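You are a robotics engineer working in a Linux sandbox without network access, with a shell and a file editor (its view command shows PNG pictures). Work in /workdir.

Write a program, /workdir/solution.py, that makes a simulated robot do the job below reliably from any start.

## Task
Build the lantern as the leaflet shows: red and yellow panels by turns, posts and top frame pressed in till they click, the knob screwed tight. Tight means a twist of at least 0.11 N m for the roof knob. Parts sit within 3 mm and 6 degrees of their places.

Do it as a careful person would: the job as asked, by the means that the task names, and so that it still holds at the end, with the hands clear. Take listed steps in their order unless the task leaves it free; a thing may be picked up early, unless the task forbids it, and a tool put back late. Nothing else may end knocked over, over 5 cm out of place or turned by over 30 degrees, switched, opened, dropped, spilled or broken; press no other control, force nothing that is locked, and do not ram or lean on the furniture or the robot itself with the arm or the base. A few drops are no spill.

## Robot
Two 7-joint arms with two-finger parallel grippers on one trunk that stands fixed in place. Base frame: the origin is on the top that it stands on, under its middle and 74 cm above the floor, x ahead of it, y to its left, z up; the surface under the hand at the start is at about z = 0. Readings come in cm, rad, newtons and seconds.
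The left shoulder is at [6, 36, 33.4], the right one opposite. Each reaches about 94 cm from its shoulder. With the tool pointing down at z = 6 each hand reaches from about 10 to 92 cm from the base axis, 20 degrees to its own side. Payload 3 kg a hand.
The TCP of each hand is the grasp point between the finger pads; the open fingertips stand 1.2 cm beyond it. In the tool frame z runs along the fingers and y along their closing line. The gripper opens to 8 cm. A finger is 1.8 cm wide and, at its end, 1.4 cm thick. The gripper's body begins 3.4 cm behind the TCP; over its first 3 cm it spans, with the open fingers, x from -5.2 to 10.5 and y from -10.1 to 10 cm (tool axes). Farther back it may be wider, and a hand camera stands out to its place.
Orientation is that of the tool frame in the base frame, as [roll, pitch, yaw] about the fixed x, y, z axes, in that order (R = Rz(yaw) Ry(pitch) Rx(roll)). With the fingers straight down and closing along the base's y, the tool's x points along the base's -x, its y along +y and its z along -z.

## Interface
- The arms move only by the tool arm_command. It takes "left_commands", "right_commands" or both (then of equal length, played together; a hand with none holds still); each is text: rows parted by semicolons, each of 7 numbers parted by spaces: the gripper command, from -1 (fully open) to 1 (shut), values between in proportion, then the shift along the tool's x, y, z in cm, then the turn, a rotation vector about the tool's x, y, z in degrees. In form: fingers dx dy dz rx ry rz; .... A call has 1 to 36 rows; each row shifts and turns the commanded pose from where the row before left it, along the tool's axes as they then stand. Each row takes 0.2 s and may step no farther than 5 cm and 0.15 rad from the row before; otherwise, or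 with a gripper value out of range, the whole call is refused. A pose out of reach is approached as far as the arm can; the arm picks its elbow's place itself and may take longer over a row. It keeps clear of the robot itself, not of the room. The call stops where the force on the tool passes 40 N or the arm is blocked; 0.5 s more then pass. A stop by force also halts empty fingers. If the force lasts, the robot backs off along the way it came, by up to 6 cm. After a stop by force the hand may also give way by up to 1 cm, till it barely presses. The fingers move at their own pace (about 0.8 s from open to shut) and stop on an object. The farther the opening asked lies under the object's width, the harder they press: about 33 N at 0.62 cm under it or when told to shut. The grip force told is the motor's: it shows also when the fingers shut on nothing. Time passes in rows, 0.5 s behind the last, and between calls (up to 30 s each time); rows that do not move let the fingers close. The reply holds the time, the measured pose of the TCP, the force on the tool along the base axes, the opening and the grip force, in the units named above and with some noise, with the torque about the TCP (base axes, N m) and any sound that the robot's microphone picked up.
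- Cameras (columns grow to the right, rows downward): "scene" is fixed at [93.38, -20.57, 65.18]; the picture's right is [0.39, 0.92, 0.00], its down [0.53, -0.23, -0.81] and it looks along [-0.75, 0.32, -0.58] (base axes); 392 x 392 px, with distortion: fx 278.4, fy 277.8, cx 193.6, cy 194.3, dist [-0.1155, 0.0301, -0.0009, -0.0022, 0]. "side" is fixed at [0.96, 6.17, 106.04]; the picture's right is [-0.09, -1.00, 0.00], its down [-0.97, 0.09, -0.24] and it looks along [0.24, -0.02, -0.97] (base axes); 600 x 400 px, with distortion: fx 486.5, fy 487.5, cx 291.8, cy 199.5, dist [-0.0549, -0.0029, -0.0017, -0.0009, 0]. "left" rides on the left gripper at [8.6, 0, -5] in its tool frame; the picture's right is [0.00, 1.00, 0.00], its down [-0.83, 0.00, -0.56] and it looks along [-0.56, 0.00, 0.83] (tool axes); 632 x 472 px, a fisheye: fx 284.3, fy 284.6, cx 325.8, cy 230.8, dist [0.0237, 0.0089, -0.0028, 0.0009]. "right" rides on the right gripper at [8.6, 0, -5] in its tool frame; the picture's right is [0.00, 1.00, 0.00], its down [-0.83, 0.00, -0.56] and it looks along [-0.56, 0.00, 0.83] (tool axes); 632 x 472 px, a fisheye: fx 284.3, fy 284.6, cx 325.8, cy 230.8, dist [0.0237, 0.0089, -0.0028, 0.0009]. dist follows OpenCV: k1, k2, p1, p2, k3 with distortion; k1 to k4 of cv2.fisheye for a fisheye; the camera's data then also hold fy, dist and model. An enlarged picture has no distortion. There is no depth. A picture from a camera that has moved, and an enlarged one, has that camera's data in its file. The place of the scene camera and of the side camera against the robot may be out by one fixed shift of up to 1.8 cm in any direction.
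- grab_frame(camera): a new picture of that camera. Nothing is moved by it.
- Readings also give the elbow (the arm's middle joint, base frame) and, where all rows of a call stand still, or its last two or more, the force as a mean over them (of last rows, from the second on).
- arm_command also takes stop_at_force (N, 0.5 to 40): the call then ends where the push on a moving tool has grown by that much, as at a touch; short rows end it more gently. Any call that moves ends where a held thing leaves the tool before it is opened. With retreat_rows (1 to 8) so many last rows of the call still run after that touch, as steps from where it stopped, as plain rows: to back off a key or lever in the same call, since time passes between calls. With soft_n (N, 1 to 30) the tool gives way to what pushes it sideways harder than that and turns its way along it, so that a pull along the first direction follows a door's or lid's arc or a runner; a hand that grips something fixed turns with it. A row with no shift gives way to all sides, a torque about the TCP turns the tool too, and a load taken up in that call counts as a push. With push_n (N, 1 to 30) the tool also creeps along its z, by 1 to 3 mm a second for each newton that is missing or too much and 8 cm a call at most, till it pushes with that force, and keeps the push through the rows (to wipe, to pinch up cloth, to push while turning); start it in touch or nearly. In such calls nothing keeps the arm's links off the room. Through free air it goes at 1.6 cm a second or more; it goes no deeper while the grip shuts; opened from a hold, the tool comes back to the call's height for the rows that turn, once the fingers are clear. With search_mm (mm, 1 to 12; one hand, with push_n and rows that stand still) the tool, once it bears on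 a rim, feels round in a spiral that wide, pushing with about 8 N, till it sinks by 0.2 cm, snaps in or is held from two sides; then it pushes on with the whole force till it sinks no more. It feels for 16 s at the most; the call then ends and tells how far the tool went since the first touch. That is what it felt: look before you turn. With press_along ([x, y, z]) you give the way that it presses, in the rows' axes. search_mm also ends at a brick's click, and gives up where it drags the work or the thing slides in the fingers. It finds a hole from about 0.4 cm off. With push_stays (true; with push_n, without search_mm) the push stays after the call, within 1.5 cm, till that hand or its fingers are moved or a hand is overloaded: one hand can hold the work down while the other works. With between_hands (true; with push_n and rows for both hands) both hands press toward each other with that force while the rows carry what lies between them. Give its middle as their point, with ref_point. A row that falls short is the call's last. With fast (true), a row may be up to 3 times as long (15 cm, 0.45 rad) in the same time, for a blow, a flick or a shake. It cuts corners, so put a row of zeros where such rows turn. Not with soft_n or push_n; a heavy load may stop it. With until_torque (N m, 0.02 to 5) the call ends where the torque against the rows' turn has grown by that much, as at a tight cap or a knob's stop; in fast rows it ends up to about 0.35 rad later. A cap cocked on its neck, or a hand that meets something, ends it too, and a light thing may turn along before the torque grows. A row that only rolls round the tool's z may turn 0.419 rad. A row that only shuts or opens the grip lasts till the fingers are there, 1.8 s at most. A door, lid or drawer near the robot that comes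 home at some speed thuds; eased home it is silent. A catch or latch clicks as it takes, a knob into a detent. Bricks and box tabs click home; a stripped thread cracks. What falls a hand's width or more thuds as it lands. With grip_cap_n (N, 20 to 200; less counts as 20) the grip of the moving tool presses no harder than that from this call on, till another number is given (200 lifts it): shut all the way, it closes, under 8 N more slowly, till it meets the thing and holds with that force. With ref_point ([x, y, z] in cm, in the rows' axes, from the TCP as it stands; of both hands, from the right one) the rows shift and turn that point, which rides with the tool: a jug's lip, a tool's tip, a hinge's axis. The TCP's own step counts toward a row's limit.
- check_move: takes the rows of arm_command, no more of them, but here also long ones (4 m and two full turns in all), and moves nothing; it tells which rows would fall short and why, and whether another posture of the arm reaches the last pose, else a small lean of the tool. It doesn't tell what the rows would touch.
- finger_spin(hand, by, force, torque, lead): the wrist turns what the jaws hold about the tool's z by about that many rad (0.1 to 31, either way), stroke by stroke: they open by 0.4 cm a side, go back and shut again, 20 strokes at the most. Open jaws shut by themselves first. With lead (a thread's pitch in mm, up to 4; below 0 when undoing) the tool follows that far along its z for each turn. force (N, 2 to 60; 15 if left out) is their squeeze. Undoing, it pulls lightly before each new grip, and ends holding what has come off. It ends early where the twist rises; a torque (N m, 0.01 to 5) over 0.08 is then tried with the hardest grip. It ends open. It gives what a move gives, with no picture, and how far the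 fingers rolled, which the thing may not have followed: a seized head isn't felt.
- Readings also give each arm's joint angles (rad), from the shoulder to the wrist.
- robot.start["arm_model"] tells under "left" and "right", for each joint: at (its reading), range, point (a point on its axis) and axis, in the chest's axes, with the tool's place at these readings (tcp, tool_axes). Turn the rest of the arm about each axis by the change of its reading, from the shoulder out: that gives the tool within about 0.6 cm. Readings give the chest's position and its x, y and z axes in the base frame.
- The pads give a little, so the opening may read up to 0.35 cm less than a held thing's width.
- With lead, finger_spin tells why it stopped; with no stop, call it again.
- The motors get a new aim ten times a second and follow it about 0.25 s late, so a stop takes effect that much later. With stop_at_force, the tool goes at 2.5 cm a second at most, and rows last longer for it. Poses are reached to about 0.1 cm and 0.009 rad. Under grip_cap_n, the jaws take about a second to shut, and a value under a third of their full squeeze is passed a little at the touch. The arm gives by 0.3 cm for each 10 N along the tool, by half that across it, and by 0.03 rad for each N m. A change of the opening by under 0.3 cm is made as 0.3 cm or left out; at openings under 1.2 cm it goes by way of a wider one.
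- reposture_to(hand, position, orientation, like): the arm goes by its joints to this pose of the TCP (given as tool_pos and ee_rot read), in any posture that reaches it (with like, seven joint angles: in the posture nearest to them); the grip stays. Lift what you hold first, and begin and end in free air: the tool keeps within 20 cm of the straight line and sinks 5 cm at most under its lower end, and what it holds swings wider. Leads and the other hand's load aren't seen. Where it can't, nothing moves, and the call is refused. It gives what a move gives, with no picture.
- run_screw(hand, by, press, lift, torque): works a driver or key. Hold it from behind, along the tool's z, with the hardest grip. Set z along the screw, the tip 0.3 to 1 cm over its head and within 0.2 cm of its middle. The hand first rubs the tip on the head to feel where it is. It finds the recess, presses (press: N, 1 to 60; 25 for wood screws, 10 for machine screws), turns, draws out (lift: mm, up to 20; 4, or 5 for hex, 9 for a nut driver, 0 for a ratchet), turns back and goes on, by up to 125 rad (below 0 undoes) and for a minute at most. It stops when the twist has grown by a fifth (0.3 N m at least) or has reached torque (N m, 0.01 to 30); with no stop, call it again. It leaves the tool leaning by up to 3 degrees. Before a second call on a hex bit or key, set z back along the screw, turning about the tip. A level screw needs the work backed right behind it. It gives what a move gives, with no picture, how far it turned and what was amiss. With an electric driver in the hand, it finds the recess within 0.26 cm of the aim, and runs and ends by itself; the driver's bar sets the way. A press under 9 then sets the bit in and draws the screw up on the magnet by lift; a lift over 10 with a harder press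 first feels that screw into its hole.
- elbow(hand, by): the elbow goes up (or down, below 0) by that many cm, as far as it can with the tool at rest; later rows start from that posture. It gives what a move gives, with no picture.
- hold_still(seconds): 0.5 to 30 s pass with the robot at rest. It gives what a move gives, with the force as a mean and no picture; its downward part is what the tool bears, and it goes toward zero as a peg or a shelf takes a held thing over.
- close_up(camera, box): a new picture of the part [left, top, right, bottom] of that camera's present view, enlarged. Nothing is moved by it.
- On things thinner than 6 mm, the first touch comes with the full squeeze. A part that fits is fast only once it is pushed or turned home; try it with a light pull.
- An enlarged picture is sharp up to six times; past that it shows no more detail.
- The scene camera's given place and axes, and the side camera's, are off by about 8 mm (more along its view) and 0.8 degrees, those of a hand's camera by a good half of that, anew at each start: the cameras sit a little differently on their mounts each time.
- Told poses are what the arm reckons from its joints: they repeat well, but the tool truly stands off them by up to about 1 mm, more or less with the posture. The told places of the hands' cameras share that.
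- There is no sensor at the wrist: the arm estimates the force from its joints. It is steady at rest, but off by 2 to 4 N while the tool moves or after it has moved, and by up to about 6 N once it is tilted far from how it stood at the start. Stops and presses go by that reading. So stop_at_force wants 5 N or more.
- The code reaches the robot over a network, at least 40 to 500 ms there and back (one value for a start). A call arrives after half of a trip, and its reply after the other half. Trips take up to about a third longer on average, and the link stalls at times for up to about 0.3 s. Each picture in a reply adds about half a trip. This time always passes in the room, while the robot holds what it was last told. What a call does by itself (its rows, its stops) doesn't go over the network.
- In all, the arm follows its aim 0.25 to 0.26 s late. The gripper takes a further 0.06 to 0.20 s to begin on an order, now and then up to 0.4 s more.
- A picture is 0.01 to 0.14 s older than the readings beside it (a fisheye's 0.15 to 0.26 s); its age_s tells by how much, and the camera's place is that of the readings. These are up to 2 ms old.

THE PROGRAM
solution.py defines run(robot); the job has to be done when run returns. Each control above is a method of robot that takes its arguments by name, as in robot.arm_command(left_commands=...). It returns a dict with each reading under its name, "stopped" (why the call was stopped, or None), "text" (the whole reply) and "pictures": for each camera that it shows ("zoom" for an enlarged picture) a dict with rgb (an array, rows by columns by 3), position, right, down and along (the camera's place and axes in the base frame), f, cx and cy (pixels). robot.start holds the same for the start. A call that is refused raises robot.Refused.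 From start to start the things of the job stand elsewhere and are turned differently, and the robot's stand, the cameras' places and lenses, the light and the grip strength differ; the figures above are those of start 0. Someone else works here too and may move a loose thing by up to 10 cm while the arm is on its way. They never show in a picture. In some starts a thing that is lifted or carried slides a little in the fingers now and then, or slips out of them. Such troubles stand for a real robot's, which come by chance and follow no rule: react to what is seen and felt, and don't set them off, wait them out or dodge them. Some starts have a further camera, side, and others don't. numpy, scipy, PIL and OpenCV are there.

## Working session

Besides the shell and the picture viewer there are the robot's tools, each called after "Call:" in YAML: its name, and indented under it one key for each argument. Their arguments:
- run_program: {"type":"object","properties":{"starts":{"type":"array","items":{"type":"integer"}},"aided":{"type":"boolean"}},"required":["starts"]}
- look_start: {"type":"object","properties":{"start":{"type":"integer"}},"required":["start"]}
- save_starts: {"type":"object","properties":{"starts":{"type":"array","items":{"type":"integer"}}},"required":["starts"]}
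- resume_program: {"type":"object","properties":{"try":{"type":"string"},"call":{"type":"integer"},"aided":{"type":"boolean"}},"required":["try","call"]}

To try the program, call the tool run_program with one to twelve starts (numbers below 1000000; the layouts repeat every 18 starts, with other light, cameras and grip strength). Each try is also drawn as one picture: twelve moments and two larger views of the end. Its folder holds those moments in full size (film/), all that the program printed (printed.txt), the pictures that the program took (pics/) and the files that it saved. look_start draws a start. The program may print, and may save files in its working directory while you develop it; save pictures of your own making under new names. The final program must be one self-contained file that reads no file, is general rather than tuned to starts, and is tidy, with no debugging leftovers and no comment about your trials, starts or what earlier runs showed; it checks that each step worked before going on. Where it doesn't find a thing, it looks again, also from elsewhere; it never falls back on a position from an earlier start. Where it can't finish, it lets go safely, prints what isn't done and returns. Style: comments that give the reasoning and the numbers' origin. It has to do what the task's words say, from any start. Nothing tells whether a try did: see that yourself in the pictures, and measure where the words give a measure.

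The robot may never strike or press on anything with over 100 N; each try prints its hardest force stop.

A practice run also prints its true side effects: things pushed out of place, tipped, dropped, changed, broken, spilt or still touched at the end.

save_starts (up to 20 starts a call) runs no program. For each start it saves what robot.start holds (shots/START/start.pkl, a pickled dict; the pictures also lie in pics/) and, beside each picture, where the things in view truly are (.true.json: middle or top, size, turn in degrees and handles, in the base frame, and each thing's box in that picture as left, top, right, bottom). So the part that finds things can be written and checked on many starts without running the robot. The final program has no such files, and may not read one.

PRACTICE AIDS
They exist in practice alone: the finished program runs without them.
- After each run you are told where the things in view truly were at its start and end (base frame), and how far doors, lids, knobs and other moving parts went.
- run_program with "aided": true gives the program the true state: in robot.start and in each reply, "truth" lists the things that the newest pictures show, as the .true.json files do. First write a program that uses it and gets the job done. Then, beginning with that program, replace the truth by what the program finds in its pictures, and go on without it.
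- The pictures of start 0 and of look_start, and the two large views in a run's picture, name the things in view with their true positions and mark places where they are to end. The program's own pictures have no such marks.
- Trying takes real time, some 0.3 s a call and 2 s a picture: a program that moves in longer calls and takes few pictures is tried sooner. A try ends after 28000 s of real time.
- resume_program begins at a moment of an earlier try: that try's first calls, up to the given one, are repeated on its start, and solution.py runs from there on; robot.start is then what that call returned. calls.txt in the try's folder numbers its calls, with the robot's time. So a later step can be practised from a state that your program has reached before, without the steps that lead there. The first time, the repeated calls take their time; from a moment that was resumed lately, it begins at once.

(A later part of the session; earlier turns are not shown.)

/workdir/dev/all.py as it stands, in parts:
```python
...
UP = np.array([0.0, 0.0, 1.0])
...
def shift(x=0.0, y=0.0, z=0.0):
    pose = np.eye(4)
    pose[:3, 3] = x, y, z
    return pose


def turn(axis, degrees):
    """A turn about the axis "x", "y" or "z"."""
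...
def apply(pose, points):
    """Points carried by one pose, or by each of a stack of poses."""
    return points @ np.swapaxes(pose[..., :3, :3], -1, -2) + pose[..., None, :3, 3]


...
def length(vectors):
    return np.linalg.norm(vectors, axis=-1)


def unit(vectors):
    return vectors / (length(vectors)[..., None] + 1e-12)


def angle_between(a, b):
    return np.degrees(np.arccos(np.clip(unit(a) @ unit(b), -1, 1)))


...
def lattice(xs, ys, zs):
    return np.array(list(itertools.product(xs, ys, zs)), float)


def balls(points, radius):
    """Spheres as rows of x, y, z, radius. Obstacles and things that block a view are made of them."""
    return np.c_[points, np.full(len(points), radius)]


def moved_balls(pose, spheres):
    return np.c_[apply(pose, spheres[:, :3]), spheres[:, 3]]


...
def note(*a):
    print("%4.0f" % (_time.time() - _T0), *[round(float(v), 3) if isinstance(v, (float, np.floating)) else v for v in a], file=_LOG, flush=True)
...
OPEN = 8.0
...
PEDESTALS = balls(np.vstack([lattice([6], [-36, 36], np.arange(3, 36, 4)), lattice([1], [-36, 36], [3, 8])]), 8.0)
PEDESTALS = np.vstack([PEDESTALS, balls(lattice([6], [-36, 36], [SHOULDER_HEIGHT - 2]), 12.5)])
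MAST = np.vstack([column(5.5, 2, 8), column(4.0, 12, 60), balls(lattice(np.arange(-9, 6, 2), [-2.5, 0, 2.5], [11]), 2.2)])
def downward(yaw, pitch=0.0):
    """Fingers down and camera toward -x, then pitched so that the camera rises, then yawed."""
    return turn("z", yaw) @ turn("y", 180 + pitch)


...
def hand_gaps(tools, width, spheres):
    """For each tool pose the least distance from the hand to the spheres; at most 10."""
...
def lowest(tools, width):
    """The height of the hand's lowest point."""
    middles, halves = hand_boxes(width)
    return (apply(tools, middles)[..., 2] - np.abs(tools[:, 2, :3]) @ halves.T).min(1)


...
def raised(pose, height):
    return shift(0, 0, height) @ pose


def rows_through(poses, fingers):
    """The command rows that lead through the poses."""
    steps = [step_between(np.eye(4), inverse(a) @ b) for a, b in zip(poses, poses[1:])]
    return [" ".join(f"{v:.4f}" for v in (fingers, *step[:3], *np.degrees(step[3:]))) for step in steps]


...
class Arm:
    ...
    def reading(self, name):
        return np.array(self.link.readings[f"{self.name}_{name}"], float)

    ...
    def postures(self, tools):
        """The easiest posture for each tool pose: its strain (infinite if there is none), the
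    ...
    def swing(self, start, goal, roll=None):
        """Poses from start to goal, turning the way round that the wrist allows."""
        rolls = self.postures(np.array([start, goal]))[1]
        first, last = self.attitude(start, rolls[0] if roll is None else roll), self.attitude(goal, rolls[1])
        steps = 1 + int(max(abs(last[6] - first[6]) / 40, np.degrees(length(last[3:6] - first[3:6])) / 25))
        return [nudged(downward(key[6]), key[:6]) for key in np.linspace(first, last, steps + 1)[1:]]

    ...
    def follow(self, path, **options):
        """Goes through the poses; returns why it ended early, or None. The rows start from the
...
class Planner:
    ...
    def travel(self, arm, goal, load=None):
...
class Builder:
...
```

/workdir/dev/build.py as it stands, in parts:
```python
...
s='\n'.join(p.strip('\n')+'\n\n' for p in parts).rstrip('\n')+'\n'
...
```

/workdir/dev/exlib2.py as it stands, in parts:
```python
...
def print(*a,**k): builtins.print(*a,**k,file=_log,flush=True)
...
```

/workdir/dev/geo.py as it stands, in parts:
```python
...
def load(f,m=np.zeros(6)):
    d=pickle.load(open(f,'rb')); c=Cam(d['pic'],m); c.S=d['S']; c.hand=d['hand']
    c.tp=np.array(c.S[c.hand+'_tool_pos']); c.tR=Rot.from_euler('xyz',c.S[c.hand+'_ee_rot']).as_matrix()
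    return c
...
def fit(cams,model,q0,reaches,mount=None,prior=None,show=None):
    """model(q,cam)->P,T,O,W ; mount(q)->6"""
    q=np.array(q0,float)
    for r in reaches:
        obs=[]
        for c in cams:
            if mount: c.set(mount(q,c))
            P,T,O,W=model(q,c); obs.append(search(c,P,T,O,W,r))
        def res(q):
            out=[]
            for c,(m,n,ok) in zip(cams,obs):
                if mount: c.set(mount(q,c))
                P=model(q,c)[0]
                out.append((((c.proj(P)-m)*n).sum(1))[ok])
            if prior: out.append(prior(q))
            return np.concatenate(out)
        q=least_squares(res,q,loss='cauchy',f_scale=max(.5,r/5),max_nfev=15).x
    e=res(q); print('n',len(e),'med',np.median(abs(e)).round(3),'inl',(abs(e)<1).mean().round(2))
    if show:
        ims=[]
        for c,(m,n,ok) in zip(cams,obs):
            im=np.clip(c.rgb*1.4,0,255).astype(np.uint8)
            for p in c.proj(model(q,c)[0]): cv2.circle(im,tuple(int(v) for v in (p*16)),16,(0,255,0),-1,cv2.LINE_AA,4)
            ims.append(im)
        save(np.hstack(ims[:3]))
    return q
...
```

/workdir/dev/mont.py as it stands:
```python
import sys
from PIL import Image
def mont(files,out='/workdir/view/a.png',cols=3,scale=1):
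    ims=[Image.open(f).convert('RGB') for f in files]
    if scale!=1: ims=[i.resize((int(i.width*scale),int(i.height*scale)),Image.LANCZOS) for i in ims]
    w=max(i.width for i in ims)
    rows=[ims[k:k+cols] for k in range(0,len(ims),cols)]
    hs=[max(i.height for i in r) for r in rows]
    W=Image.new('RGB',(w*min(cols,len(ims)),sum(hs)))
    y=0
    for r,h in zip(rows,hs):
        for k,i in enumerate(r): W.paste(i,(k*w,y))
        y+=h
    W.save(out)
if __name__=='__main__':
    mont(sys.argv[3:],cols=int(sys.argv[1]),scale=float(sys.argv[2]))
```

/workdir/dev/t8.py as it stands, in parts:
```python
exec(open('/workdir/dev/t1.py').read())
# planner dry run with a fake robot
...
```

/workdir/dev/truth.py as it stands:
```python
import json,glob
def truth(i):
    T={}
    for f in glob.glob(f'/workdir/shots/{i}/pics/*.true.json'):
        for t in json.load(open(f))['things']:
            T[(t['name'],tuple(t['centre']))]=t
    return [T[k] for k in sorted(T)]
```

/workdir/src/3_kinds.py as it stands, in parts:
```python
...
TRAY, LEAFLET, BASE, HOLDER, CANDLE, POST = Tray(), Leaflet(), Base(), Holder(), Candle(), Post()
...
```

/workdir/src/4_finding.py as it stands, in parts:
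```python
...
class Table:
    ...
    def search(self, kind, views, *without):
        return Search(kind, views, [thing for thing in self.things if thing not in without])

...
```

```bash
cd /workdir; cat > /tmp/an.py <<'E'
exec(open('/workdir/dev/t1.py').read())
import re,collections
D=pickle.load(open('/workdir/runs/027_start0/probe.pkl','rb'))
C=collections.Counter(); S=[]
for name,what,A,B,n,t in D:
    m=re.search(r'\(row (\d+): (.*?); short by ([\d.]+) cm and ([\d.]+)',t)
    if not m: C[what,'OK' if 'in reach' in t else t[:40]]+=1; continue
    why=re.sub(r'joint [\d, ]+','joint',m[2])[:34]; last=int(m[1])==n
    C[what,why,last]+=1
    if last and 'meet' in why:
        T=B.copy(); T[:3,3]+=unit(A[:3,3]-B[:3,3])*float(m[3]); S.append((name,what,why,T))
for k in sorted(C,key=str): print(k,C[k])
pickle.dump(S,open('/workdir/dev/stops.pkl','wb'))
for what in ('own','other','mast'):
  print(what)
  for name,w,why,T in sorted([s for s in S if s[1]==what],key=lambda s:s[3][2,3])[::2 if what!='mast' else 1]:
    c=np.array([0,0]) if w=='mast' else np.array([6,36])
    pts=apply(T,np.array([[0,0,0],[0,8,-7],[0,-8,-7],[0,0,-12],[0,0,-20.7],[9,0,-6.5]]))
    print(name[0],why[-5:],T[:3,3].round(0),'lean %2.0f'%angle_between(T[:3,2],-UP),'tcp,palm+-,fl12,fl20,cam',length(pts[:,:2]-c).round(1),pts[[1,2,4],2].round(0))
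E
python3 /tmp/an.py | cut -c1-150
```

```text
(np.str_('mast'), "the arm would meet the robot's bod", False) 4
(np.str_('mast'), "the arm would meet the robot's bod", True) 95
(np.str_('mast'), 'OK') 10
(np.str_('mast'), 'jointat its end (1 is at the shoul', True) 3
(np.str_('mast'), 'the arm would meet the other arm', True) 1
(np.str_('other'), "the arm would meet the robot's bod", False) 9
(np.str_('other'), "the arm would meet the robot's bod", True) 34
(np.str_('other'), 'the arm would meet the other arm', True) 37
(np.str_('own'), "the arm would meet the robot's bod", False) 2
(np.str_('own'), "the arm would meet the robot's bod", True) 88
(np.str_('own'), 'jointat its end (1 is at the shoul', False) 1
(np.str_('own'), 'jointat its end (1 is at the shoul', True) 56
own
l s bod [20. 37.  3.] lean 60 tcp,palm+-,fl12,fl20,cam [13.6 13.6 20.8 20.3 26.7 23.7] [13. -0. 13.]
l s bod [18. 28.  3.] lean 60 tcp,palm+-,fl12,fl20,cam [13.9 23.8 17.2 24.3 31.8 23.1] [ 1. 12. 13.]
l s bod [11. 23.  3.] lean 45 tcp,palm+-,fl12,fl20,cam [13.6 18.4 21.4 22.  28.1 12.4] [11.  5. 18.]
l s bod [19. 25.  3.] lean 60 tcp,palm+-,fl12,fl20,cam [16.5 14.1 25.6 23.  29.1 24.2] [12.  1. 13.]
l s bod [23. 24.  3.] lean  0 tcp,palm+-,fl12,fl20,cam [20.8 12.9 28.8 20.8 20.8 23.7] [10. 10. 24.]
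l s bod [14. 18.  3.] lean 15 tcp,palm+-,fl12,fl20,cam [19.6 23.1 22.4 22.5 24.7 12.5] [10.  9. 23.]
l s bod [20. 32.  3.] lean 60 tcp,palm+-,fl12,fl20,cam [14.9 24.3 15.  23.5 30.4 17.9] [ 0. 13. 13.]
l s bod [13. 20.  3.] lean 30 tcp,palm+-,fl12,fl20,cam [17.7 27.5 14.  22.9 26.9 24.8] [ 5. 13. 21.]
l s bod [24. 25.  3.] lean  0 tcp,palm+-,fl12,fl20,cam [21.2 24.6 20.5 21.2 21.2 12.8] [10. 10. 24.]
l s bod [21. 35.  3.] lean 60 tcp,palm+-,fl12,fl20,cam [15.2 25.8 16.1 24.3 31.4 20.1] [ 3. 10. 13.]
l s bod [ 9. 19.  3.] lean 30 tcp,palm+-,fl12,fl20,cam [17.1 27.2 14.  22.9 27.2 19.9] [ 5. 13. 21.]
l s bod [18. 40.  3.] lean 60 tcp,palm+-,fl12,fl20,cam [12.5 16.2 21.1 22.3 29.7 23.2] [13.  0. 13.]
l s bod [19. 43.  3.] lean 45 tcp,palm+-,fl12,fl20,cam [15.  13.9 25.5 22.4 28.1 22.1] [11.  5. 18.]
l s bod [21. 41.  3.] lean  0 tcp,palm+-,fl12,fl20,cam [15.9 13.5 21.2 15.9 15.9 24. ] [10. 10. 24.]
l s bod [19. 29.  3.] lean 30 tcp,palm+-,fl12,fl20,cam [14.5 14.  23.3 20.3 24.5 24.2] [13.  6. 21.]
l s bod [26. 37.  3.] lean  0 tcp,palm+-,fl12,fl20,cam [19.8 27.5 12.5 19.8 19.8 24.2] [10. 10. 24.]
l s bod [20. 36.  3.] lean 45 tcp,palm+-,fl12,fl20,cam [14.2 22.9 13.6 20.9 26.5 14.5] [ 2. 14. 18.]
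l s bod [24. 44.  3.] lean  0 tcp,palm+-,fl12,fl20,cam [20.  12.  28.  20.  20.  22.4] [10. 10. 24.]
l s bod [20. 31.  8.] lean 45 tcp,palm+-,fl12,fl20,cam [15.  25.4 15.1 23.4 29.5 23.4] [ 8. 18. 23.]
l s bod [20. 32.  8.] lean 60 tcp,palm+-,fl12,fl20,cam [14.8 15.9 24.9 24.5 31.8 20.5] [18.  5. 18.]
l s bod [19. 27.  8.] lean 45 tcp,palm+-,fl12,fl20,cam [15.4 14.9 26.  23.9 30.  23. ] [18.  7. 23.]
l s bod [21. 41.  8.] lean 30 tcp,palm+-,fl12,fl20,cam [16.3 22.2 19.4 21.5 25.5 11.2] [15. 13. 26.]
l s bod [30. 21.  8.] lean  0 tcp,palm+-,fl12,fl20,cam [28.4 22.7 35.  28.4 28.4 34.8] [15. 15. 29.]
l s bod [20. 32. 14.] lean 45 tcp,palm+-,fl12,fl20,cam [14.7 15.  22.8 20.3 25.3 11.4] [17. 21. 29.]
l s bod [14. 25. 14.] lean 45 tcp,palm+-,fl12,fl20,cam [13.6 16.1 23.2 21.9 28.  14.2] [22. 16. 29.]
l s bod [26. 45. 14.] lean 30 tcp,palm+-,fl12,fl20,cam [21.8 15.8 31.1 24.8 27.5 25.6] [21. 19. 32.]
l s bod [23. 36. 14.] lean 30 tcp,palm+-,fl12,fl20,cam [17.3 22.9 20.9 22.7 26.8 12.3] [21. 19. 32.]
l s bod [17. 34. 14.] lean 45 tcp,palm+-,fl12,fl20,cam [11.1 14.1 18.3 18.2 23.9  9.5] [24. 14. 29.]
l s bod [12. 27. 22.] lean 45 tcp,palm+-,fl12,fl20,cam [11.1 20.8 10.3 18.6 24.5 20.4] [21. 33. 37.]
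l s bod [17. 35. 22.] lean 45 tcp,palm+-,fl12,fl20,cam [10.6 18.9 15.8 19.  25.1  9.2] [26. 27. 37.]
l s bod [21. 25. 22.] lean 15 tcp,palm+-,fl12,fl20,cam [18.9 28.1 13.1 21.7 23.8 20.3] [27. 31. 42.]
l s bod [ 9. 20. 22.] lean 30 tcp,palm+-,fl12,fl20,cam [16.7 16.8 22.8 20.4 23.7 26.7] [32. 24. 40.]
l s bod [ 8. 27. 22.] lean 60 tcp,palm+-,fl12,fl20,cam [ 9.5 15.  18.4 19.  26.3  9.6] [24. 27. 32.]
l s bod [12. 30. 22.] lean 60 tcp,palm+-,fl12,fl20,cam [ 8.  17.6 14.3 18.1 25.6  9.4] [25. 26. 32.]
l s bod [14. 27. 30.] lean 45 tcp,palm+-,fl12,fl20,cam [12.5 22.5 13.4 21.  27.1 15.5] [30. 40. 45.]
l s bod [ 6. 27. 30.] lean 45 tcp,palm+-,fl12,fl20,cam [ 8.9 16.8 13.  16.7 22.7 20. ] [31. 39. 45.]
l s bod [22. 26. 30.] lean  0 tcp,palm+-,fl12,fl20,cam [18.6 24.6 14.7 18.6 18.6 13.2] [37. 37. 51.]
l s bod [11. 23. 30.] lean 45 tcp,palm+-,fl12,fl20,cam [13.7 14.  20.2 18.9 23.9 24. ] [41. 29. 45.]
l s bod [17. 21. 30.] lean  0 tcp,palm+-,fl12,fl20,cam [18.9 25.7 13.5 18.9 18.9 15.2] [37. 37. 51.]
l s bod [14. 41. 30.] lean 60 tcp,palm+-,fl12,fl20,cam [10.  19.2 15.3 19.5 26.8 19.7] [35. 32. 40.]
l s bod [12. 26. 30.] lean 45 tcp,palm+-,fl12,fl20,cam [11.3 18.2 13.8 18.  23.6  9.3] [30. 40. 45.]
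l s bod [17. 42. 30.] lean 60 tcp,palm+-,fl12,fl20,cam [12.3 22.7 12.6 20.1 26.9 14.4] [32. 35. 40.]
l s bod [17. 29. 30.] lean 45 tcp,palm+-,fl12,fl20,cam [12.7 22.9  9.9 18.7 24.  18.4] [32. 37. 45.]
l s bod [12. 25. 30.] lean 30 tcp,palm+-,fl12,fl20,cam [12.6  8.6 22.8 17.9 22.  17.3] [39. 33. 48.]
other
r s bod [16. 26.  3.] lean 45 tcp,palm+-,fl12,fl20,cam [13.9 20.9 20.  22.3 28.4 12.1] [ 8.  7. 18.]
r s bod [21. 31.  3.] lean 60 tcp,palm+-,fl12,fl20,cam [15.5 26.1 15.8 23.9 30.7 18.7] [ 4.  9. 13.]
r s bod [17. 26.  3.] lean 15 tcp,palm+-,fl12,fl20,cam [14.5 16.6 19.6 17.6 19.8 24.7] [10.  9. 23.]
r s bod [13. 20.  3.] lean 30 tcp,palm+-,fl12,fl20,cam [17.2 21.9 21.6 22.6 26.6 12.1] [ 7. 11. 21.]
r r arm [15. 22.  3.] lean  0 tcp,palm+-,fl12,fl20,cam [17.1 20.2 17.5 17.1 17.1 26. ] [10. 10. 24.]
r s bod [23. 31.  3.] lean 30 tcp,palm+-,fl12,fl20,cam [17.7 21.2 22.4 22.6 26.5 12.3] [12.  6. 21.]
r s bod [20. 25.  3.] lean  0 tcp,palm+-,fl12,fl20,cam [17.8 14.2 23.7 17.8 17.8 12.2] [10. 10. 24.]
r r arm [21. 34.  3.] lean 15 tcp,palm+-,fl12,fl20,cam [15.1 16.  19.6 16.9 18.4 24.7] [ 8. 11. 23.]
r s bod [11. 25.  3.] lean 45 tcp,palm+-,fl12,fl20,cam [12.2 16.6 20.7 20.7 26.8 23. ] [10.  5. 18.]
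r s bod [17. 24.  3.] lean 15 tcp,palm+-,fl12,fl20,cam [16.4 13.1 24.3 18.8 20.7 24.4] [10.  9. 23.]
r s bod [18. 19.  3.] lean  0 tcp,palm+-,fl12,fl20,cam [20.6 28.6 12.7 20.6 20.6 23.4] [10. 10. 24.]
r s bod [11. 23.  3.] lean 60 tcp,palm+-,fl12,fl20,cam [14.2 24.4 17.2 24.4 31.9 22.8] [ 2. 11. 13.]
r s bod [17. 34.  3.] lean 60 tcp,palm+-,fl12,fl20,cam [10.9 18.5 17.  20.7 28.1 21.7] [ 2. 11. 13.]
r r arm [17. 33.  3.] lean 45 tcp,palm+-,fl12,fl20,cam [11.6 18.1 17.2 19.4 25.3 22.7] [ 5. 11. 18.]
r r arm [21. 31.  3.] lean  0 tcp,palm+-,fl12,fl20,cam [15.6 13.6 20.7 15.6 15.6 23.9] [10. 10. 24.]
r s bod [ 9. 17.  8.] lean  0 tcp,palm+-,fl12,fl20,cam [19.2 13.  26.4 19.2 19.2 16.5] [15. 15. 29.]
r r arm [14. 23.  8.] lean 15 tcp,palm+-,fl12,fl20,cam [15.2 17.6 18.1 16.8 18.1 24.9] [13. 17. 28.]
r s bod [20. 25.  8.] lean 15 tcp,palm+-,fl12,fl20,cam [17.4 25.  12.9 19.1 20.6 24.8] [13. 17. 28.]
r r arm [24. 31.  8.] lean 30 tcp,palm+-,fl12,fl20,cam [18.6 28.6 16.  24.5 28.8 20.3] [11. 17. 26.]
r s bod [15. 30. 14.] lean 60 tcp,palm+-,fl12,fl20,cam [10.6 19.5 14.1 20.6 28.  21.2] [11. 24. 24.]
r r arm [16. 19. 14.] lean  0 tcp,palm+-,fl12,fl20,cam [19.8 12.6 27.5 19.8 19.8 24.4] [21. 21. 35.]
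r r arm [12. 21. 14.] lean 15 tcp,palm+-,fl12,fl20,cam [16.7 26.  10.4 19.3 21.3 19.9] [19. 22. 34.]
r s bod [12. 26. 14.] lean 60 tcp,palm+-,fl12,fl20,cam [11.5 18.2 20.1 21.9 29.4 21.6] [20. 15. 24.]
r r arm [29. 32. 14.] lean  0 tcp,palm+-,fl12,fl20,cam [23.6 25.2 24.6 23.6 23.6 14.6] [21. 21. 35.]
r r arm [22. 18. 22.] lean  0 tcp,palm+-,fl12,fl20,cam [24.4 32.2 16.8 24.4 24.4 28.2] [29. 29. 43.]
r s bod [ 5.  6. 22.] lean 45 tcp,palm+-,fl12,fl20,cam [29.6 29.9 38.8 37.5 43.4 39.1] [32. 21. 37.]
r r arm [21. 27. 22.] lean 45 tcp,palm+-,fl12,fl20,cam [17.2 21.2 25.6 25.6 31.7 16.2] [28. 26. 37.]
r r arm [25. 22. 22.] lean  0 tcp,palm+-,fl12,fl20,cam [23.7 31.6 15.8 23.7 23.7 24.1] [29. 29. 43.]
r r arm [21. 15. 22.] lean  0 tcp,palm+-,fl12,fl20,cam [25.3 17.4 33.3 25.3 25.3 25.8] [29. 29. 43.]
r r arm [ 8. 18. 22.] lean 30 tcp,palm+-,fl12,fl20,cam [18.1 26.4 17.1 23.3 27.3 27.7] [24. 32. 40.]
r r arm [20. 23. 30.] lean 60 tcp,palm+-,fl12,fl20,cam [19.  21.  28.8 29.1 36.6 24.3] [40. 27. 40.]
r r arm [21. 24. 30.] lean 60 tcp,palm+-,fl12,fl20,cam [19.  16.5 29.3 25.5 31.6 21.9] [36. 31. 40.]
r s bod [ 7.  7. 30.] lean 45 tcp,palm+-,fl12,fl20,cam [28.9 38.5 26.6 35.3 40.5 36.6] [30. 40. 45.]
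r r arm [24. 31. 30.] lean  0 tcp,palm+-,fl12,fl20,cam [18.3 23.6 15.6 18.3 18.3 26.4] [37. 37. 51.]
r r arm [22. 31. 30.] lean 15 tcp,palm+-,fl12,fl20,cam [16.2 17.6 20.9 18.7 20.6 26.2] [38. 35. 50.]
r r arm [21. 24. 30.] lean 45 tcp,palm+-,fl12,fl20,cam [19.4 29.8 17.5 26.8 32.5 23.4] [30. 40. 45.]
mast
l s bod [ 8. -3.  3.] lean  0 tcp,palm+-,fl12,fl20,cam [ 8.8 12.5 11.2  8.8  8.8 17.8] [10. 10. 24.]
l s bod [ 9. -2.  3.] lean 15 tcp,palm+-,fl12,fl20,cam [ 9.4  7.6 17.5 12.3 14.4  8.2] [12.  8. 23.]
l s bod [10.  0.  3.] lean 30 tcp,palm+-,fl12,fl20,cam [10.  14.2 14.6 14.3 18.   4. ] [12.  6. 21.]
l s bod [13. -4.  3.] lean  0 tcp,palm+-,fl12,fl20,cam [13.8 21.8  5.9 13.8 13.8 17.4] [10. 10. 24.]
l s bod [12.  1.  3.] lean 15 tcp,palm+-,fl12,fl20,cam [12.2  6.1 21.5 14.9 16.9 17. ] [11.  8. 23.]
l s bod [9. 8. 3.] lean  0 tcp,palm+-,fl12,fl20,cam [12.6 20.3  5.7 12.6 12.6 17.7] [10. 10. 24.]
l s bod [6. 2. 3.] lean 30 tcp,palm+-,fl12,fl20,cam [ 6.2 13.  11.  11.6 15.8 17.1] [ 7. 11. 21.]
l s bod [8. 1. 3.] lean 60 tcp,palm+-,fl12,fl20,cam [ 8.2 18.5 11.2 18.5 26.  14.3] [ 1. 12. 13.]
l s bod [11.  5.  3.] lean  0 tcp,palm+-,fl12,fl20,cam [12.   8.8 18.4 12.  12.   8.1] [10. 10. 24.]
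l s bod [ 9. -3.  3.] lean 15 tcp,palm+-,fl12,fl20,cam [ 9.4 15.6 10.4 11.6 13.4  4.2] [10.  9. 23.]
l s bod [9. 5. 3.] lean  0 tcp,palm+-,fl12,fl20,cam [10.6  6.  17.8 10.6 10.6 17.3] [10. 10. 24.]
l s bod [10.  2.  3.] lean 60 tcp,palm+-,fl12,fl20,cam [10.   8.9 19.9 17.8 24.7 17. ] [12.  1. 13.]
l s bod [7. 0. 3.] lean 30 tcp,palm+-,fl12,fl20,cam [ 7.2  9.1 13.9 11.3 15.1 17.5] [13.  5. 21.]
l s bod [6. 8. 3.] lean 60 tcp,palm+-,fl12,fl20,cam [ 9.6  9.5 19.8 18.2 25.2 14.8] [12.  1. 13.]
l s bod [11.  2.  3.] lean 60 tcp,palm+-,fl12,fl20,cam [11.  21.2  9.4 18.2 24.8 15.3] [ 3. 10. 13.]
l s bod [13. -6.  3.] lean  0 tcp,palm+-,fl12,fl20,cam [14.1 17.2 15.2 14.1 14.1  5.4] [10. 10. 24.]
l s bod [10. -1.  3.] lean 15 tcp,palm+-,fl12,fl20,cam [ 9.9  6.6 18.4 12.7 14.8 18. ] [12.  8. 23.]
l s bod [9. 0. 3.] lean  0 tcp,palm+-,fl12,fl20,cam [ 9.  10.6 13.3  9.   9.  17.9] [10. 10. 24.]
l s bod [10. -1.  3.] lean 30 tcp,palm+-,fl12,fl20,cam [10.4  8.6 20.4 16.4 20.7 12.8] [12.  6. 21.]
l s bod [11. -0.  3.] lean  0 tcp,palm+-,fl12,fl20,cam [11.1 18.6  5.4 11.1 11.1 17.2] [10. 10. 24.]
l s bod [13.  0.  3.] lean  0 tcp,palm+-,fl12,fl20,cam [12.7 20.4  5.9 12.7 12.7 17.9] [10. 10. 24.]
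l s bod [ 8. -1.  3.] lean 60 tcp,palm+-,fl12,fl20,cam [ 7.8 10.9 18.  18.1 25.6 13.9] [12.  1. 13.]
l s bod [12.  2.  3.] lean 15 tcp,palm+-,fl12,fl20,cam [12.   6.1 21.1 14.5 16.5 17.8] [12.  8. 23.]
l s bod [ 4. -0.  3.] lean 60 tcp,palm+-,fl12,fl20,cam [ 4.5  6.5 12.6 13.2 20.6  8.9] [13. -0. 13.]
l s bod [ 5. -0.  3.] lean 60 tcp,palm+-,fl12,fl20,cam [ 4.7 12.2  6.9 13.  20.3 15.6] [-0. 13. 13.]
l s bod [6. 3. 3.] lean 60 tcp,palm+-,fl12,fl20,cam [ 6.9  6.  15.5 14.4 21.4 10. ] [13.  0. 13.]
r s bod [5. 1. 3.] lean 60 tcp,palm+-,fl12,fl20,cam [ 4.7  5.9 12.5 12.9 20.1 15.3] [13. -0. 13.]
r s bod [ 8. -1.  3.] lean 30 tcp,palm+-,fl12,fl20,cam [ 7.8  8.1 16.5 13.2 17.4  7.9] [13.  5. 21.]
r s bod [9. 4. 3.] lean 60 tcp,palm+-,fl12,fl20,cam [ 9.8 20.   9.6 18.3 25.4 14.9] [ 1. 12. 13.]
r s bod [ 8. -4.  3.] lean  0 tcp,palm+-,fl12,fl20,cam [ 8.9  6.6 15.6  8.9  8.9 16.6] [10. 10. 24.]
r s bod [7. 3. 3.] lean 45 tcp,palm+-,fl12,fl20,cam [ 7.3 12.  16.5 15.8 21.9 17.9] [10.  6. 18.]
r s bod [7. 4. 3.] lean 30 tcp,palm+-,fl12,fl20,cam [ 7.5  8.5 16.  13.  17.1  7.2] [13.  5. 21.]
r s bod [13. -2.  3.] lean 15 tcp,palm+-,fl12,fl20,cam [12.8 21.6  6.  14.4 15.9 15.1] [ 9. 11. 23.]
r s bod [ 5. -4.  3.] lean 30 tcp,palm+-,fl12,fl20,cam [ 6.3 14.  11.  12.3 16.6  3.3] [ 8. 10. 21.]
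l s bod [10.  6.  8.] lean  0 tcp,palm+-,fl12,fl20,cam [12.3 15.  14.3 12.3 12.3  3.4] [15. 15. 29.]
l s bod [6. 0. 8.] lean 30 tcp,palm+-,fl12,fl20,cam [ 5.9 11.8  9.5  9.9 13.8 16.3] [11. 18. 26.]
l s bod [7. 2. 8.] lean 60 tcp,palm+-,fl12,fl20,cam [ 6.8 15.3 13.  16.2 23.5  6.7] [14.  9. 18.]
l s bod [3. 2. 8.] lean 60 tcp,palm+-,fl12,fl20,cam [ 3.7 13.6 10.6 14.1 21.6 13.9] [ 8. 15. 18.]
l s bod [7. 1. 8.] lean  0 tcp,palm+-,fl12,fl20,cam [ 6.6  7.7 12.5  6.6  6.6 15.2] [15. 15. 29.]
l s bod [15.  0.  8.] lean  0 tcp,palm+-,fl12,fl20,cam [15.2  7.7 23.  15.2 15.2 15.6] [15. 15. 29.]
l s bod [10. -2.  8.] lean 15 tcp,palm+-,fl12,fl20,cam [ 9.9  4.1 18.9 12.3 14.2 16. ] [17. 13. 28.]
l s bod [ 5. -2.  8.] lean 60 tcp,palm+-,fl12,fl20,cam [ 5.8 14.8  9.9 15.8 23.2 16.7] [ 5. 18. 18.]
l s bod [6. 2. 8.] lean  0 tcp,palm+-,fl12,fl20,cam [ 6.9 14.1  4.9  6.9  6.9 14.3] [15. 15. 29.]
r s bod [11.  2.  8.] lean  0 tcp,palm+-,fl12,fl20,cam [11.7 19.7  3.7 11.7 11.7 15.1] [15. 15. 29.]
r s bod [7. 3. 8.] lean 45 tcp,palm+-,fl12,fl20,cam [ 7.8  7.3 18.4 16.  22.1 14. ] [18.  8. 23.]
r s bod [6. 3. 8.] lean 30 tcp,palm+-,fl12,fl20,cam [ 6.6 13.7 11.9 12.5 16.8  2.3] [14. 14. 26.]
r s bod [6. 3. 8.] lean  0 tcp,palm+-,fl12,fl20,cam [ 6.7  5.1 13.8  6.7  6.7 14.2] [15. 15. 29.]
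r s bod [8. 2. 8.] lean 30 tcp,palm+-,fl12,fl20,cam [ 8.4 11.6 13.6 12.2 15.8  3. ] [18. 11. 26.]
r s bod [ 0. -0.  8.] lean 60 tcp,palm+-,fl12,fl20,cam [ 0.3 10.7  9.3 10.7 18.2 10.6] [10. 13. 18.]
r s bod [12. -8.  8.] lean  0 tcp,palm+-,fl12,fl20,cam [14.2 15.8 16.8 14.2 14.2 23.2] [15. 15. 29.]
l s bod [10.  6. 14.] lean  0 tcp,palm+-,fl12,fl20,cam [11.4 19.2  4.2 11.4 11.4 16.3] [21. 21. 35.]
l s bod [ 3.  0. 14.] lean 60 tcp,palm+-,fl12,fl20,cam [ 3.2  5.2 12.1 12.6 20.   9.6] [24. 11. 24.]
l s bod [ 2. -0. 14.] lean 30 tcp,palm+-,fl12,fl20,cam [ 2.2  8.4 11.   8.2 12.5 13.1] [21. 19. 32.]
l s bod [ 5. -2. 14.] lean 30 tcp,palm+-,fl12,fl20,cam [ 5.5 11.  12.7 11.4 15.7  2.1] [22. 19. 32.]
l s bod [ 4.  0. 14.] lean  0 tcp,palm+-,fl12,fl20,cam [ 3.6 10.   7.3  3.6  3.6  5.9] [21. 21. 35.]
l s bod [ 3. -1. 14.] lean  0 tcp,palm+-,fl12,fl20,cam [ 3.4  6.9 10.2  3.4  3.4  6.3] [21. 21. 35.]
l s bod [ 2.  0. 14.] lean 45 tcp,palm+-,fl12,fl20,cam [ 2.   5.5 11.   9.5 15.6 12.9] [24. 14. 29.]
l s bod [ 5. -2. 14.] lean 15 tcp,palm+-,fl12,fl20,cam [ 5.  13.4  3.8  7.1  8.9  7.8] [19. 23. 34.]
l s bod [ 4. -2. 14.] lean 15 tcp,palm+-,fl12,fl20,cam [ 4.7 11.6  7.9  7.2  9.2 14.6] [19. 23. 34.]
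l s bod [ 4.  1. 14.] lean  0 tcp,palm+-,fl12,fl20,cam [ 4.1 11.5  5.4  4.1  4.1  7.2] [21. 21. 35.]
l s bod [ 3.  3. 14.] lean 30 tcp,palm+-,fl12,fl20,cam [ 4.3  3.2 13.1  8.7 12.7  7.9] [24. 16. 32.]
l s bod [10.  3. 14.] lean  0 tcp,palm+-,fl12,fl20,cam [10.3  2.3 18.3 10.3 10.3 13.6] [21. 21. 35.]
l s bod [ 4.  2. 14.] lean 45 tcp,palm+-,fl12,fl20,cam [ 4.  14.1  4.3 12.2 18.3 14.1] [13. 25. 29.]
r s bod [ 9. -5. 14.] lean  0 tcp,palm+-,fl12,fl20,cam [10.5 15.6 10.3 10.5 10.5  4.3] [21. 21. 35.]
l s bod [ 6. -0. 22.] lean 45 tcp,palm+-,fl12,fl20,cam [ 5.8  4.4 16.2 13.4 19.4 12.8] [32. 22. 37.]
l s bod [ 5.  5. 22.] lean 15 tcp,palm+-,fl12,fl20,cam [ 6.4 13.8  7.9  9.1 11.2  4.5] [29. 29. 42.]
l s bod [ 9. -2. 22.] lean  0 tcp,palm+-,fl12,fl20,cam [ 9.7 13.  12.2  9.7  9.7  0.9] [29. 29. 43.]
l s bod [ 0. -0. 22.] lean 30 tcp,palm+-,fl12,fl20,cam [ 0.5  6.6 10.1  6.4 10.7 11.4] [31. 26. 40.]
l s bod [ 9.  2. 22.] lean  0 tcp,palm+-,fl12,fl20,cam [ 9.4 17.3  2.5  9.4  9.4 11.4] [29. 29. 43.]
l s bod [ 4.  0. 22.] lean 45 tcp,palm+-,fl12,fl20,cam [ 4.4 14.9  4.1 11.9 17.9 10.7] [23. 31. 37.]
l s bod [13. 23. 22.] lean 60 tcp,palm+-,fl12,fl20,cam [26.4 34.5 29.9 35.2 42.  25.6] [28. 23. 32.]
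l s bod [ 3.  2. 22.] lean 15 tcp,palm+-,fl12,fl20,cam [ 3.7  6.6 11.8  6.7  9.  13.6] [30. 27. 42.]
l s bod [12.  2. 22.] lean  0 tcp,palm+-,fl12,fl20,cam [11.9  6.7 19.1 11.9 11.9 10.3] [29. 29. 43.]
l s bod [ 9.  6. 22.] lean  0 tcp,palm+-,fl12,fl20,cam [10.7  7.4 17.4 10.7 10.7  7.9] [29. 29. 43.]
l r arm [ 7. -4. 22.] lean 60 tcp,palm+-,fl12,fl20,cam [ 7.8 12.7 17.6 17.2 24.5 17. ] [25. 26. 32.]
l s bod [ 5. -1. 22.] lean  0 tcp,palm+-,fl12,fl20,cam [ 4.8 12.6  3.9  4.8  4.8 11.6] [29. 29. 43.]
r s bod [ 2. -1. 22.] lean  0 tcp,palm+-,fl12,fl20,cam [ 2.5 10.1  6.1  2.5  2.5 10.6] [29. 29. 43.]
r s bod [ 4. -3. 22.] lean 15 tcp,palm+-,fl12,fl20,cam [ 5.3  7.2 13.2  8.4 10.7 15.1] [30. 28. 42.]
r s bod [ 4. -2. 22.] lean 60 tcp,palm+-,fl12,fl20,cam [ 4.2 14.6  7.8 12.8 20.1 11.9] [24. 27. 32.]
r s bod [ 1. -0. 22.] lean 60 tcp,palm+-,fl12,fl20,cam [ 1.4  4.5 11.2 11.6 19.2 12.3] [32. 19. 32.]
r s bod [ 3.  1. 22.] lean 45 tcp,palm+-,fl12,fl20,cam [ 2.8 13.3  6.2 10.8 16.9  7. ] [24. 30. 37.]
l s bod [ 1. -0. 30.] lean 30 tcp,palm+-,fl12,fl20,cam [ 0.7  4.8 10.7  6.6 11.  11.3] [39. 33. 48.]
l s bod [ 2.  2. 30.] lean  0 tcp,palm+-,fl12,fl20,cam [ 3.1  8.3  8.8  3.1  3.1 12.1] [37. 37. 51.]
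l s bod [ 5.  1. 30.] lean  0 tcp,palm+-,fl12,fl20,cam [ 4.9 12.8  3.6  4.9  4.9  9. ] [37. 37. 51.]
l s bod [ 1. -0. 30.] lean 15 tcp,palm+-,fl12,fl20,cam [ 1.3  6.5 10.   4.4  6.6  6.8] [38. 35. 50.]
l s bod [ 2. -1. 30.] lean 15 tcp,palm+-,fl12,fl20,cam [ 2.5 10.9  6.6  5.6  7.8  5.9] [36. 38. 50.]
l s bod [ 5. -3. 30.] lean  0 tcp,palm+-,fl12,fl20,cam [ 5.5  4.9 12.8  5.5  5.5 13. ] [37. 37. 51.]
l s bod [ 1. -0. 30.] lean 15 tcp,palm+-,fl12,fl20,cam [ 1.3  8.8  8.1  4.2  6.4 11.5] [36. 38. 50.]
l s bod [ 2. -1. 30.] lean 15 tcp,palm+-,fl12,fl20,cam [ 2.   5.3 11.   5.1  7.3 11.5] [39. 35. 50.]
l s bod [ 7.  5. 30.] lean  0 tcp,palm+-,fl12,fl20,cam [ 8.6 13.2 10.   8.6  8.6  2.4] [37. 37. 51.]
l s bod [ 2.  3. 30.] lean 30 tcp,palm+-,fl12,fl20,cam [ 3.3 13.5  1.2  8.8 13.  10.6] [32. 40. 48.]
l s bod [ 5.  4. 30.] lean  0 tcp,palm+-,fl12,fl20,cam [ 6.2 12.5  7.   6.2  6.2  5. ] [37. 37. 51.]
l s bod [19. 15. 30.] lean 45 tcp,palm+-,fl12,fl20,cam [24.5 35.  23.6 32.4 38.3 31.5] [31. 39. 45.]
r s bod [ 2. -1. 30.] lean  0 tcp,palm+-,fl12,fl20,cam [ 2.   7.3  9.1  2.   2.  10.8] [37. 37. 51.]
r s bod [ 3.  1. 30.] lean 45 tcp,palm+-,fl12,fl20,cam [ 3.4  8.2 13.1 10.8 16.8  3.7] [35. 34. 45.]
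r s bod [ 4.  1. 30.] lean 45 tcp,palm+-,fl12,fl20,cam [ 4.3 14.3  2.4 11.3 17.3 10.9] [30. 40. 45.]
```

```bash
cd /workdir; cat > /tmp/an2.py <<'E'
exec(open('/workdir/dev/t1.py').read())
S=pickle.load(open('/workdir/dev/stops.pkl','rb'))
def fit(T,make,x0,label):
    def res(x): return hand_gaps(T,OPEN,make(x))
    r=least_squares(lambda x:(lambda g:np.where(g<0,3*g,g))(res(x)),x0,loss='cauchy',f_scale=.5,diff_step=1e-3,x_scale=1)
    g=res(r.x); print(label,r.x.round(1),'pct',np.percentile(g,[0,5,25,50,75,90]).round(1)); return r.x
T=np.array([s[3] for s in S if s[1]=='mast'])
print('old mast',np.percentile(hand_gaps(T,OPEN,MAST),[0,5,25,50,75,90]).round(1))
def mast(x):
    z=np.arange(8,70,2.)
    return np.vstack([balls(np.c_[x[0]+x[1]*(z-10)/50,x[7]*(z-10)/50,z],x[2]), balls(lattice([x[3]],[0],[2,5,x[4]]),x[5]), balls(lattice(np.linspace(-8,x[6],6),[0],[10]),x[8])])
fit(T,mast,[-5.,1,3.5,.1,8,4.5,2,.1,3.],'mast')
T=np.array([s[3] for s in S if s[1] in('own','other') and 'bod' in s[2] and s[3][0,3]<27 and s[3][1,3]>12])
print('old ped',np.percentile(hand_gaps(T,OPEN,PEDESTALS),[0,5,25,50,75,90]).round(1))
def ped(x): return np.array([[6,36,z,r] for z,r in zip([2,7,12,17,22,27,33,38],x[:8])]+[[x[8],36,4,x[9]]])
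fit(T,ped,[10.,10,10,8,8,8,8,8,1,9],'ped')
E
python3 /tmp/an2.py; python3 dev/mont.py 2 1 $(ls runs/026_start0/pics/*left.png | sed -n '4p;5p')
```

```text
old mast [-4.  -4.  -3.6 -2.5 -2.1 -0.8]
mast [ 7.   0.2  0.   6.8  6.7  0.  -1.7 -0.1  2.9] pct [-0.1 -0.  -0.  -0.   0.1  0.6]
old ped [-6.4 -5.4 -1.4  1.6  2.3  2.6]
ped [ 8.3 10.2  9.3  5.   8.1  7.7  5.6  7.8  1.   9. ] pct [-6.1 -1.5 -0.1  0.3  0.8  2.6]
```

View /workdir/view/a.png

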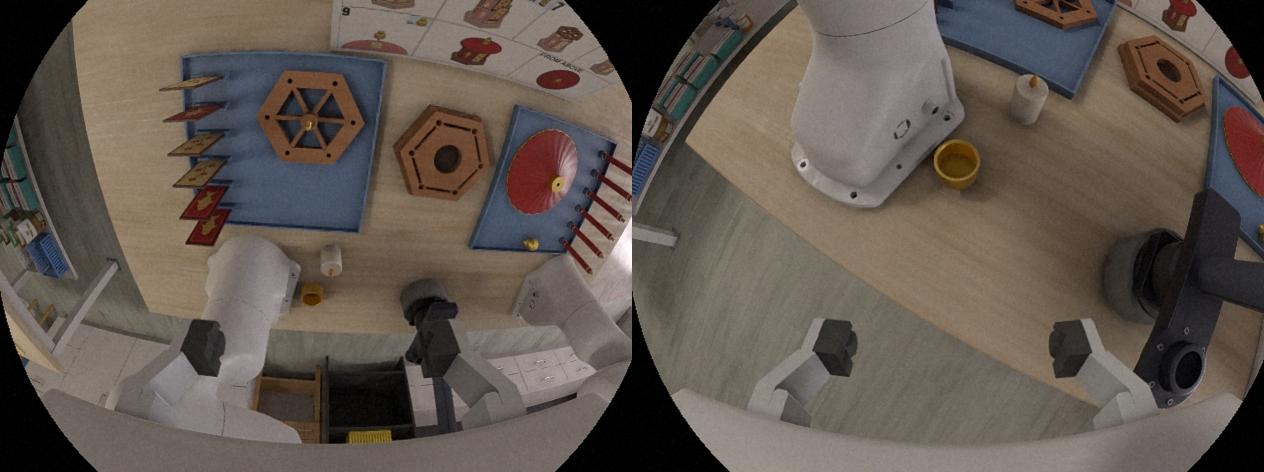

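```bash
cd /workdir; cat > /tmp/an2.py <<'E'
exec(open('/workdir/dev/t1.py').read())
S=pickle.load(open('/workdir/dev/stops.pkl','rb'))
T=np.array([s[3] for s in S if s[1]=='mast' and s[3][0,3]<15 and s[3][1,3]<12])
def mast(x):
    z=np.arange(12,70,1.5)
    return np.vstack([balls(np.c_[x[0]+x[1]*(z-12)/50,x[2]*(z-12)/50,z],2.5), balls(lattice([0],[0],[2,x[3]]),x[4]), balls(lattice(np.linspace(-8,x[5],8),[-x[7],x[7]],[x[6]]),1.5)])
def cost(x):
    g=hand_gaps(T,OPEN,mast(x)); return np.log1p((np.where(g<0,2*g,g)/.4)**2).sum()
rng=np.random.default_rng(0); x=np.array([-2,-4,0,5,4.5,3,11,1.]); c=cost(x)
for k in range(1500):
    y=x+rng.normal(size=8)*rng.choice([1,.3,.1])*(rng.random(8)<.4); d=cost(y)
    if d<c: x,c=y,d
print(x.round(1),np.percentile(hand_gaps(T,OPEN,mast(x)),[0,5,25,50,75,90,100]).round(1))
E
python3 /tmp/an2.py
cat > /tmp/probe.py <<'E'
import re
def run(robot):
    b=Builder(robot); L,R=b.arms; P=b.planner; out=[]
    holder=shift(0.1,24,0); things=moved_balls(shift(10.7,21,0),CANDLE.spheres)
    body=np.vstack([balls(lattice([6,1],[36],[3,8]),9.0), balls(lattice([0],[0],[3,8]),5.0)])
    for arm,other in ((L,R),(R,L)):
        other.follow([raised(other.pose,5)]); P.travel(other, shift(32, 64*other.side, 38) @ downward(45*other.side))
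        P.travel(arm, shift(38,12,28)@downward(0 if arm is R else -30))
        for lean in (0,15,30,45,60):
          for ld in range(-180,-14,15) if lean else range(-180,0,15):
            for flip in (0,180):
                T=shift(0.1,24,3.1)@turn("z",ld)@turn("y",lean)@turn("z",flip)@downward(0)
                g=hand_gaps(T[None],5.7,body)[0]; gc=hand_gaps(T[None],5.7,things)[0]
                if g<0 or lowest(T[None],5.7)[0]<0: continue
                F=T.copy(); F[:3,3]=(32,14,22); M=T.copy(); M[:3,3]=(4,19,12)
                path=[*arm.swing(arm.pose,F,arm.reading("joint angles")[6]),M,raised(T,6),T]
                try: t=robot.check_move(**{arm.name+"_commands":";".join(rows_through([arm.pose,*path],-0.4))})["text"]
                except robot.Refused as e: t="refused "+str(e)
                m=re.search(r'\(row (\d+): (.*?); short by ([\d.]+) cm and [\d.]+ rad; (.*)',t)
                note(arm.name[0],lean,ld,flip,"g%.1f c%.1f"%(g,gc),"s%.1f"%arm.postures(T[None])[0][0], (int(m[1])-len(path),m[2][-9:] if 'meet' in m[2] else m[2][:10],m[3],m[4][:10]) if m else t[-22:])
E
python3 dev/build.py /tmp/probe.py
```

```text
[-2.4 -7.2  1.4  2.1  5.6  1.5  9.3 -0.4] [-1.6 -0.8 -0.1  0.3  0.6  1.1  6.7]
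1942 lines
```

Call:
run_program:
  starts: [0]
  aided: true

```text
start 0: the program ran to its end; ended at 24 s after 34 calls; force stops 0; side effects: none; picture: runs/028_start0/film.png
truly, at the start (base frame, cm): lantern base middle [31.3, 5.1, 1.2], turned -92.0 degrees; candle holder middle [0.1, 24.0, 1.4], turned 71.0 degrees; battery candle middle [10.7, 21.0, 3.5], turned 17.0 degrees; fish panel middle [19.4, 40.5, 6.1], turned -90.0 degrees; blossom panel middle [28.0, 40.5, 6.1], turned -90.0 degrees; fish panel middle [23.6, 40.5, 6.1], turned -90.0 degrees; blossom panel middle [32.2, 40.5, 6.1], turned -90.0 degrees; fish panel middle [36.4, 40.5, 6.1], turned -90.0 degrees; blossom panel middle [40.4, 40.5, 6.1], turned -90.0 degrees; lantern roof middle [31.5, -16.3, 2.9], turned -90.0 degrees; lantern post middle [17.6, -30.6, 6.7], turned -90.0 degrees; lantern post middle [21.8, -30.6, 6.7], turned -90.0 degrees; lantern post middle [26.0, -30.6, 6.7], turned -90.0 degrees; lantern post middle [30.2, -30.6, 6.7], turned -90.0 degrees; lantern post middle [34.4, -30.6, 6.7], turned -90.0 degrees; lantern post middle [38.6, -30.5, 6.7], turned -90.0 degrees
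truly, at the end (base frame, cm): lantern base middle [31.3, 5.1, 1.2], turned -92.0 degrees; candle holder middle [0.1, 24.0, 1.4], turned 71.0 degrees; battery candle middle [10.7, 21.0, 3.5], turned 17.0 degrees; fish panel middle [19.4, 40.5, 6.1], turned -90.0 degrees; blossom panel middle [28.0, 40.5, 6.1], turned -90.0 degrees; fish panel middle [23.6, 40.5, 6.1], turned -90.0 degrees; blossom panel middle [32.2, 40.5, 6.1], turned -90.0 degrees; fish panel middle [36.4, 40.5, 6.1], turned -90.0 degrees; blossom panel middle [40.4, 40.5, 6.1], turned -90.0 degrees; lantern roof middle [31.5, -16.3, 2.9], turned -90.0 degrees; lantern post middle [17.6, -30.6, 6.7], turned -90.0 degrees; lantern post middle [21.8, -30.6, 6.7], turned -90.0 degrees; lantern post middle [26.0, -30.6, 6.7], turned -90.0 degrees; lantern post middle [30.2, -30.6, 6.7], turned -90.0 degrees; lantern post middle [34.4, -30.6, 6.7], turned -90.0 degrees; lantern post middle [38.6, -30.5, 6.7], turned -90.0 degrees
```

```bash
cd /workdir; grep -v travel runs/028*/log.txt | cut -c5- | tr -d "'()," | awk '{k=$0; print k}' | grep -v "no clear" | cut -c1-70 | pr -2 -t -w 140; grep -c "no clear" runs/028*/log.txt
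```

```text
 l 45 -105 0 g0.4 c0.9 s1.7 -2 "ots body" 2.2 another po	       r 45 -105 0 g0.4 c0.9 s3.0 -2 "ots body" 2.0 another po
 l 45 -90 0 g0.5 c-0.5 s1.9 every row is in reach		       r 45 -90 0 g0.5 c-0.5 sinf every row is in reach
 r 30 -90 180 g0.9 c-0.0 s0.6 every row is in reach
19
```

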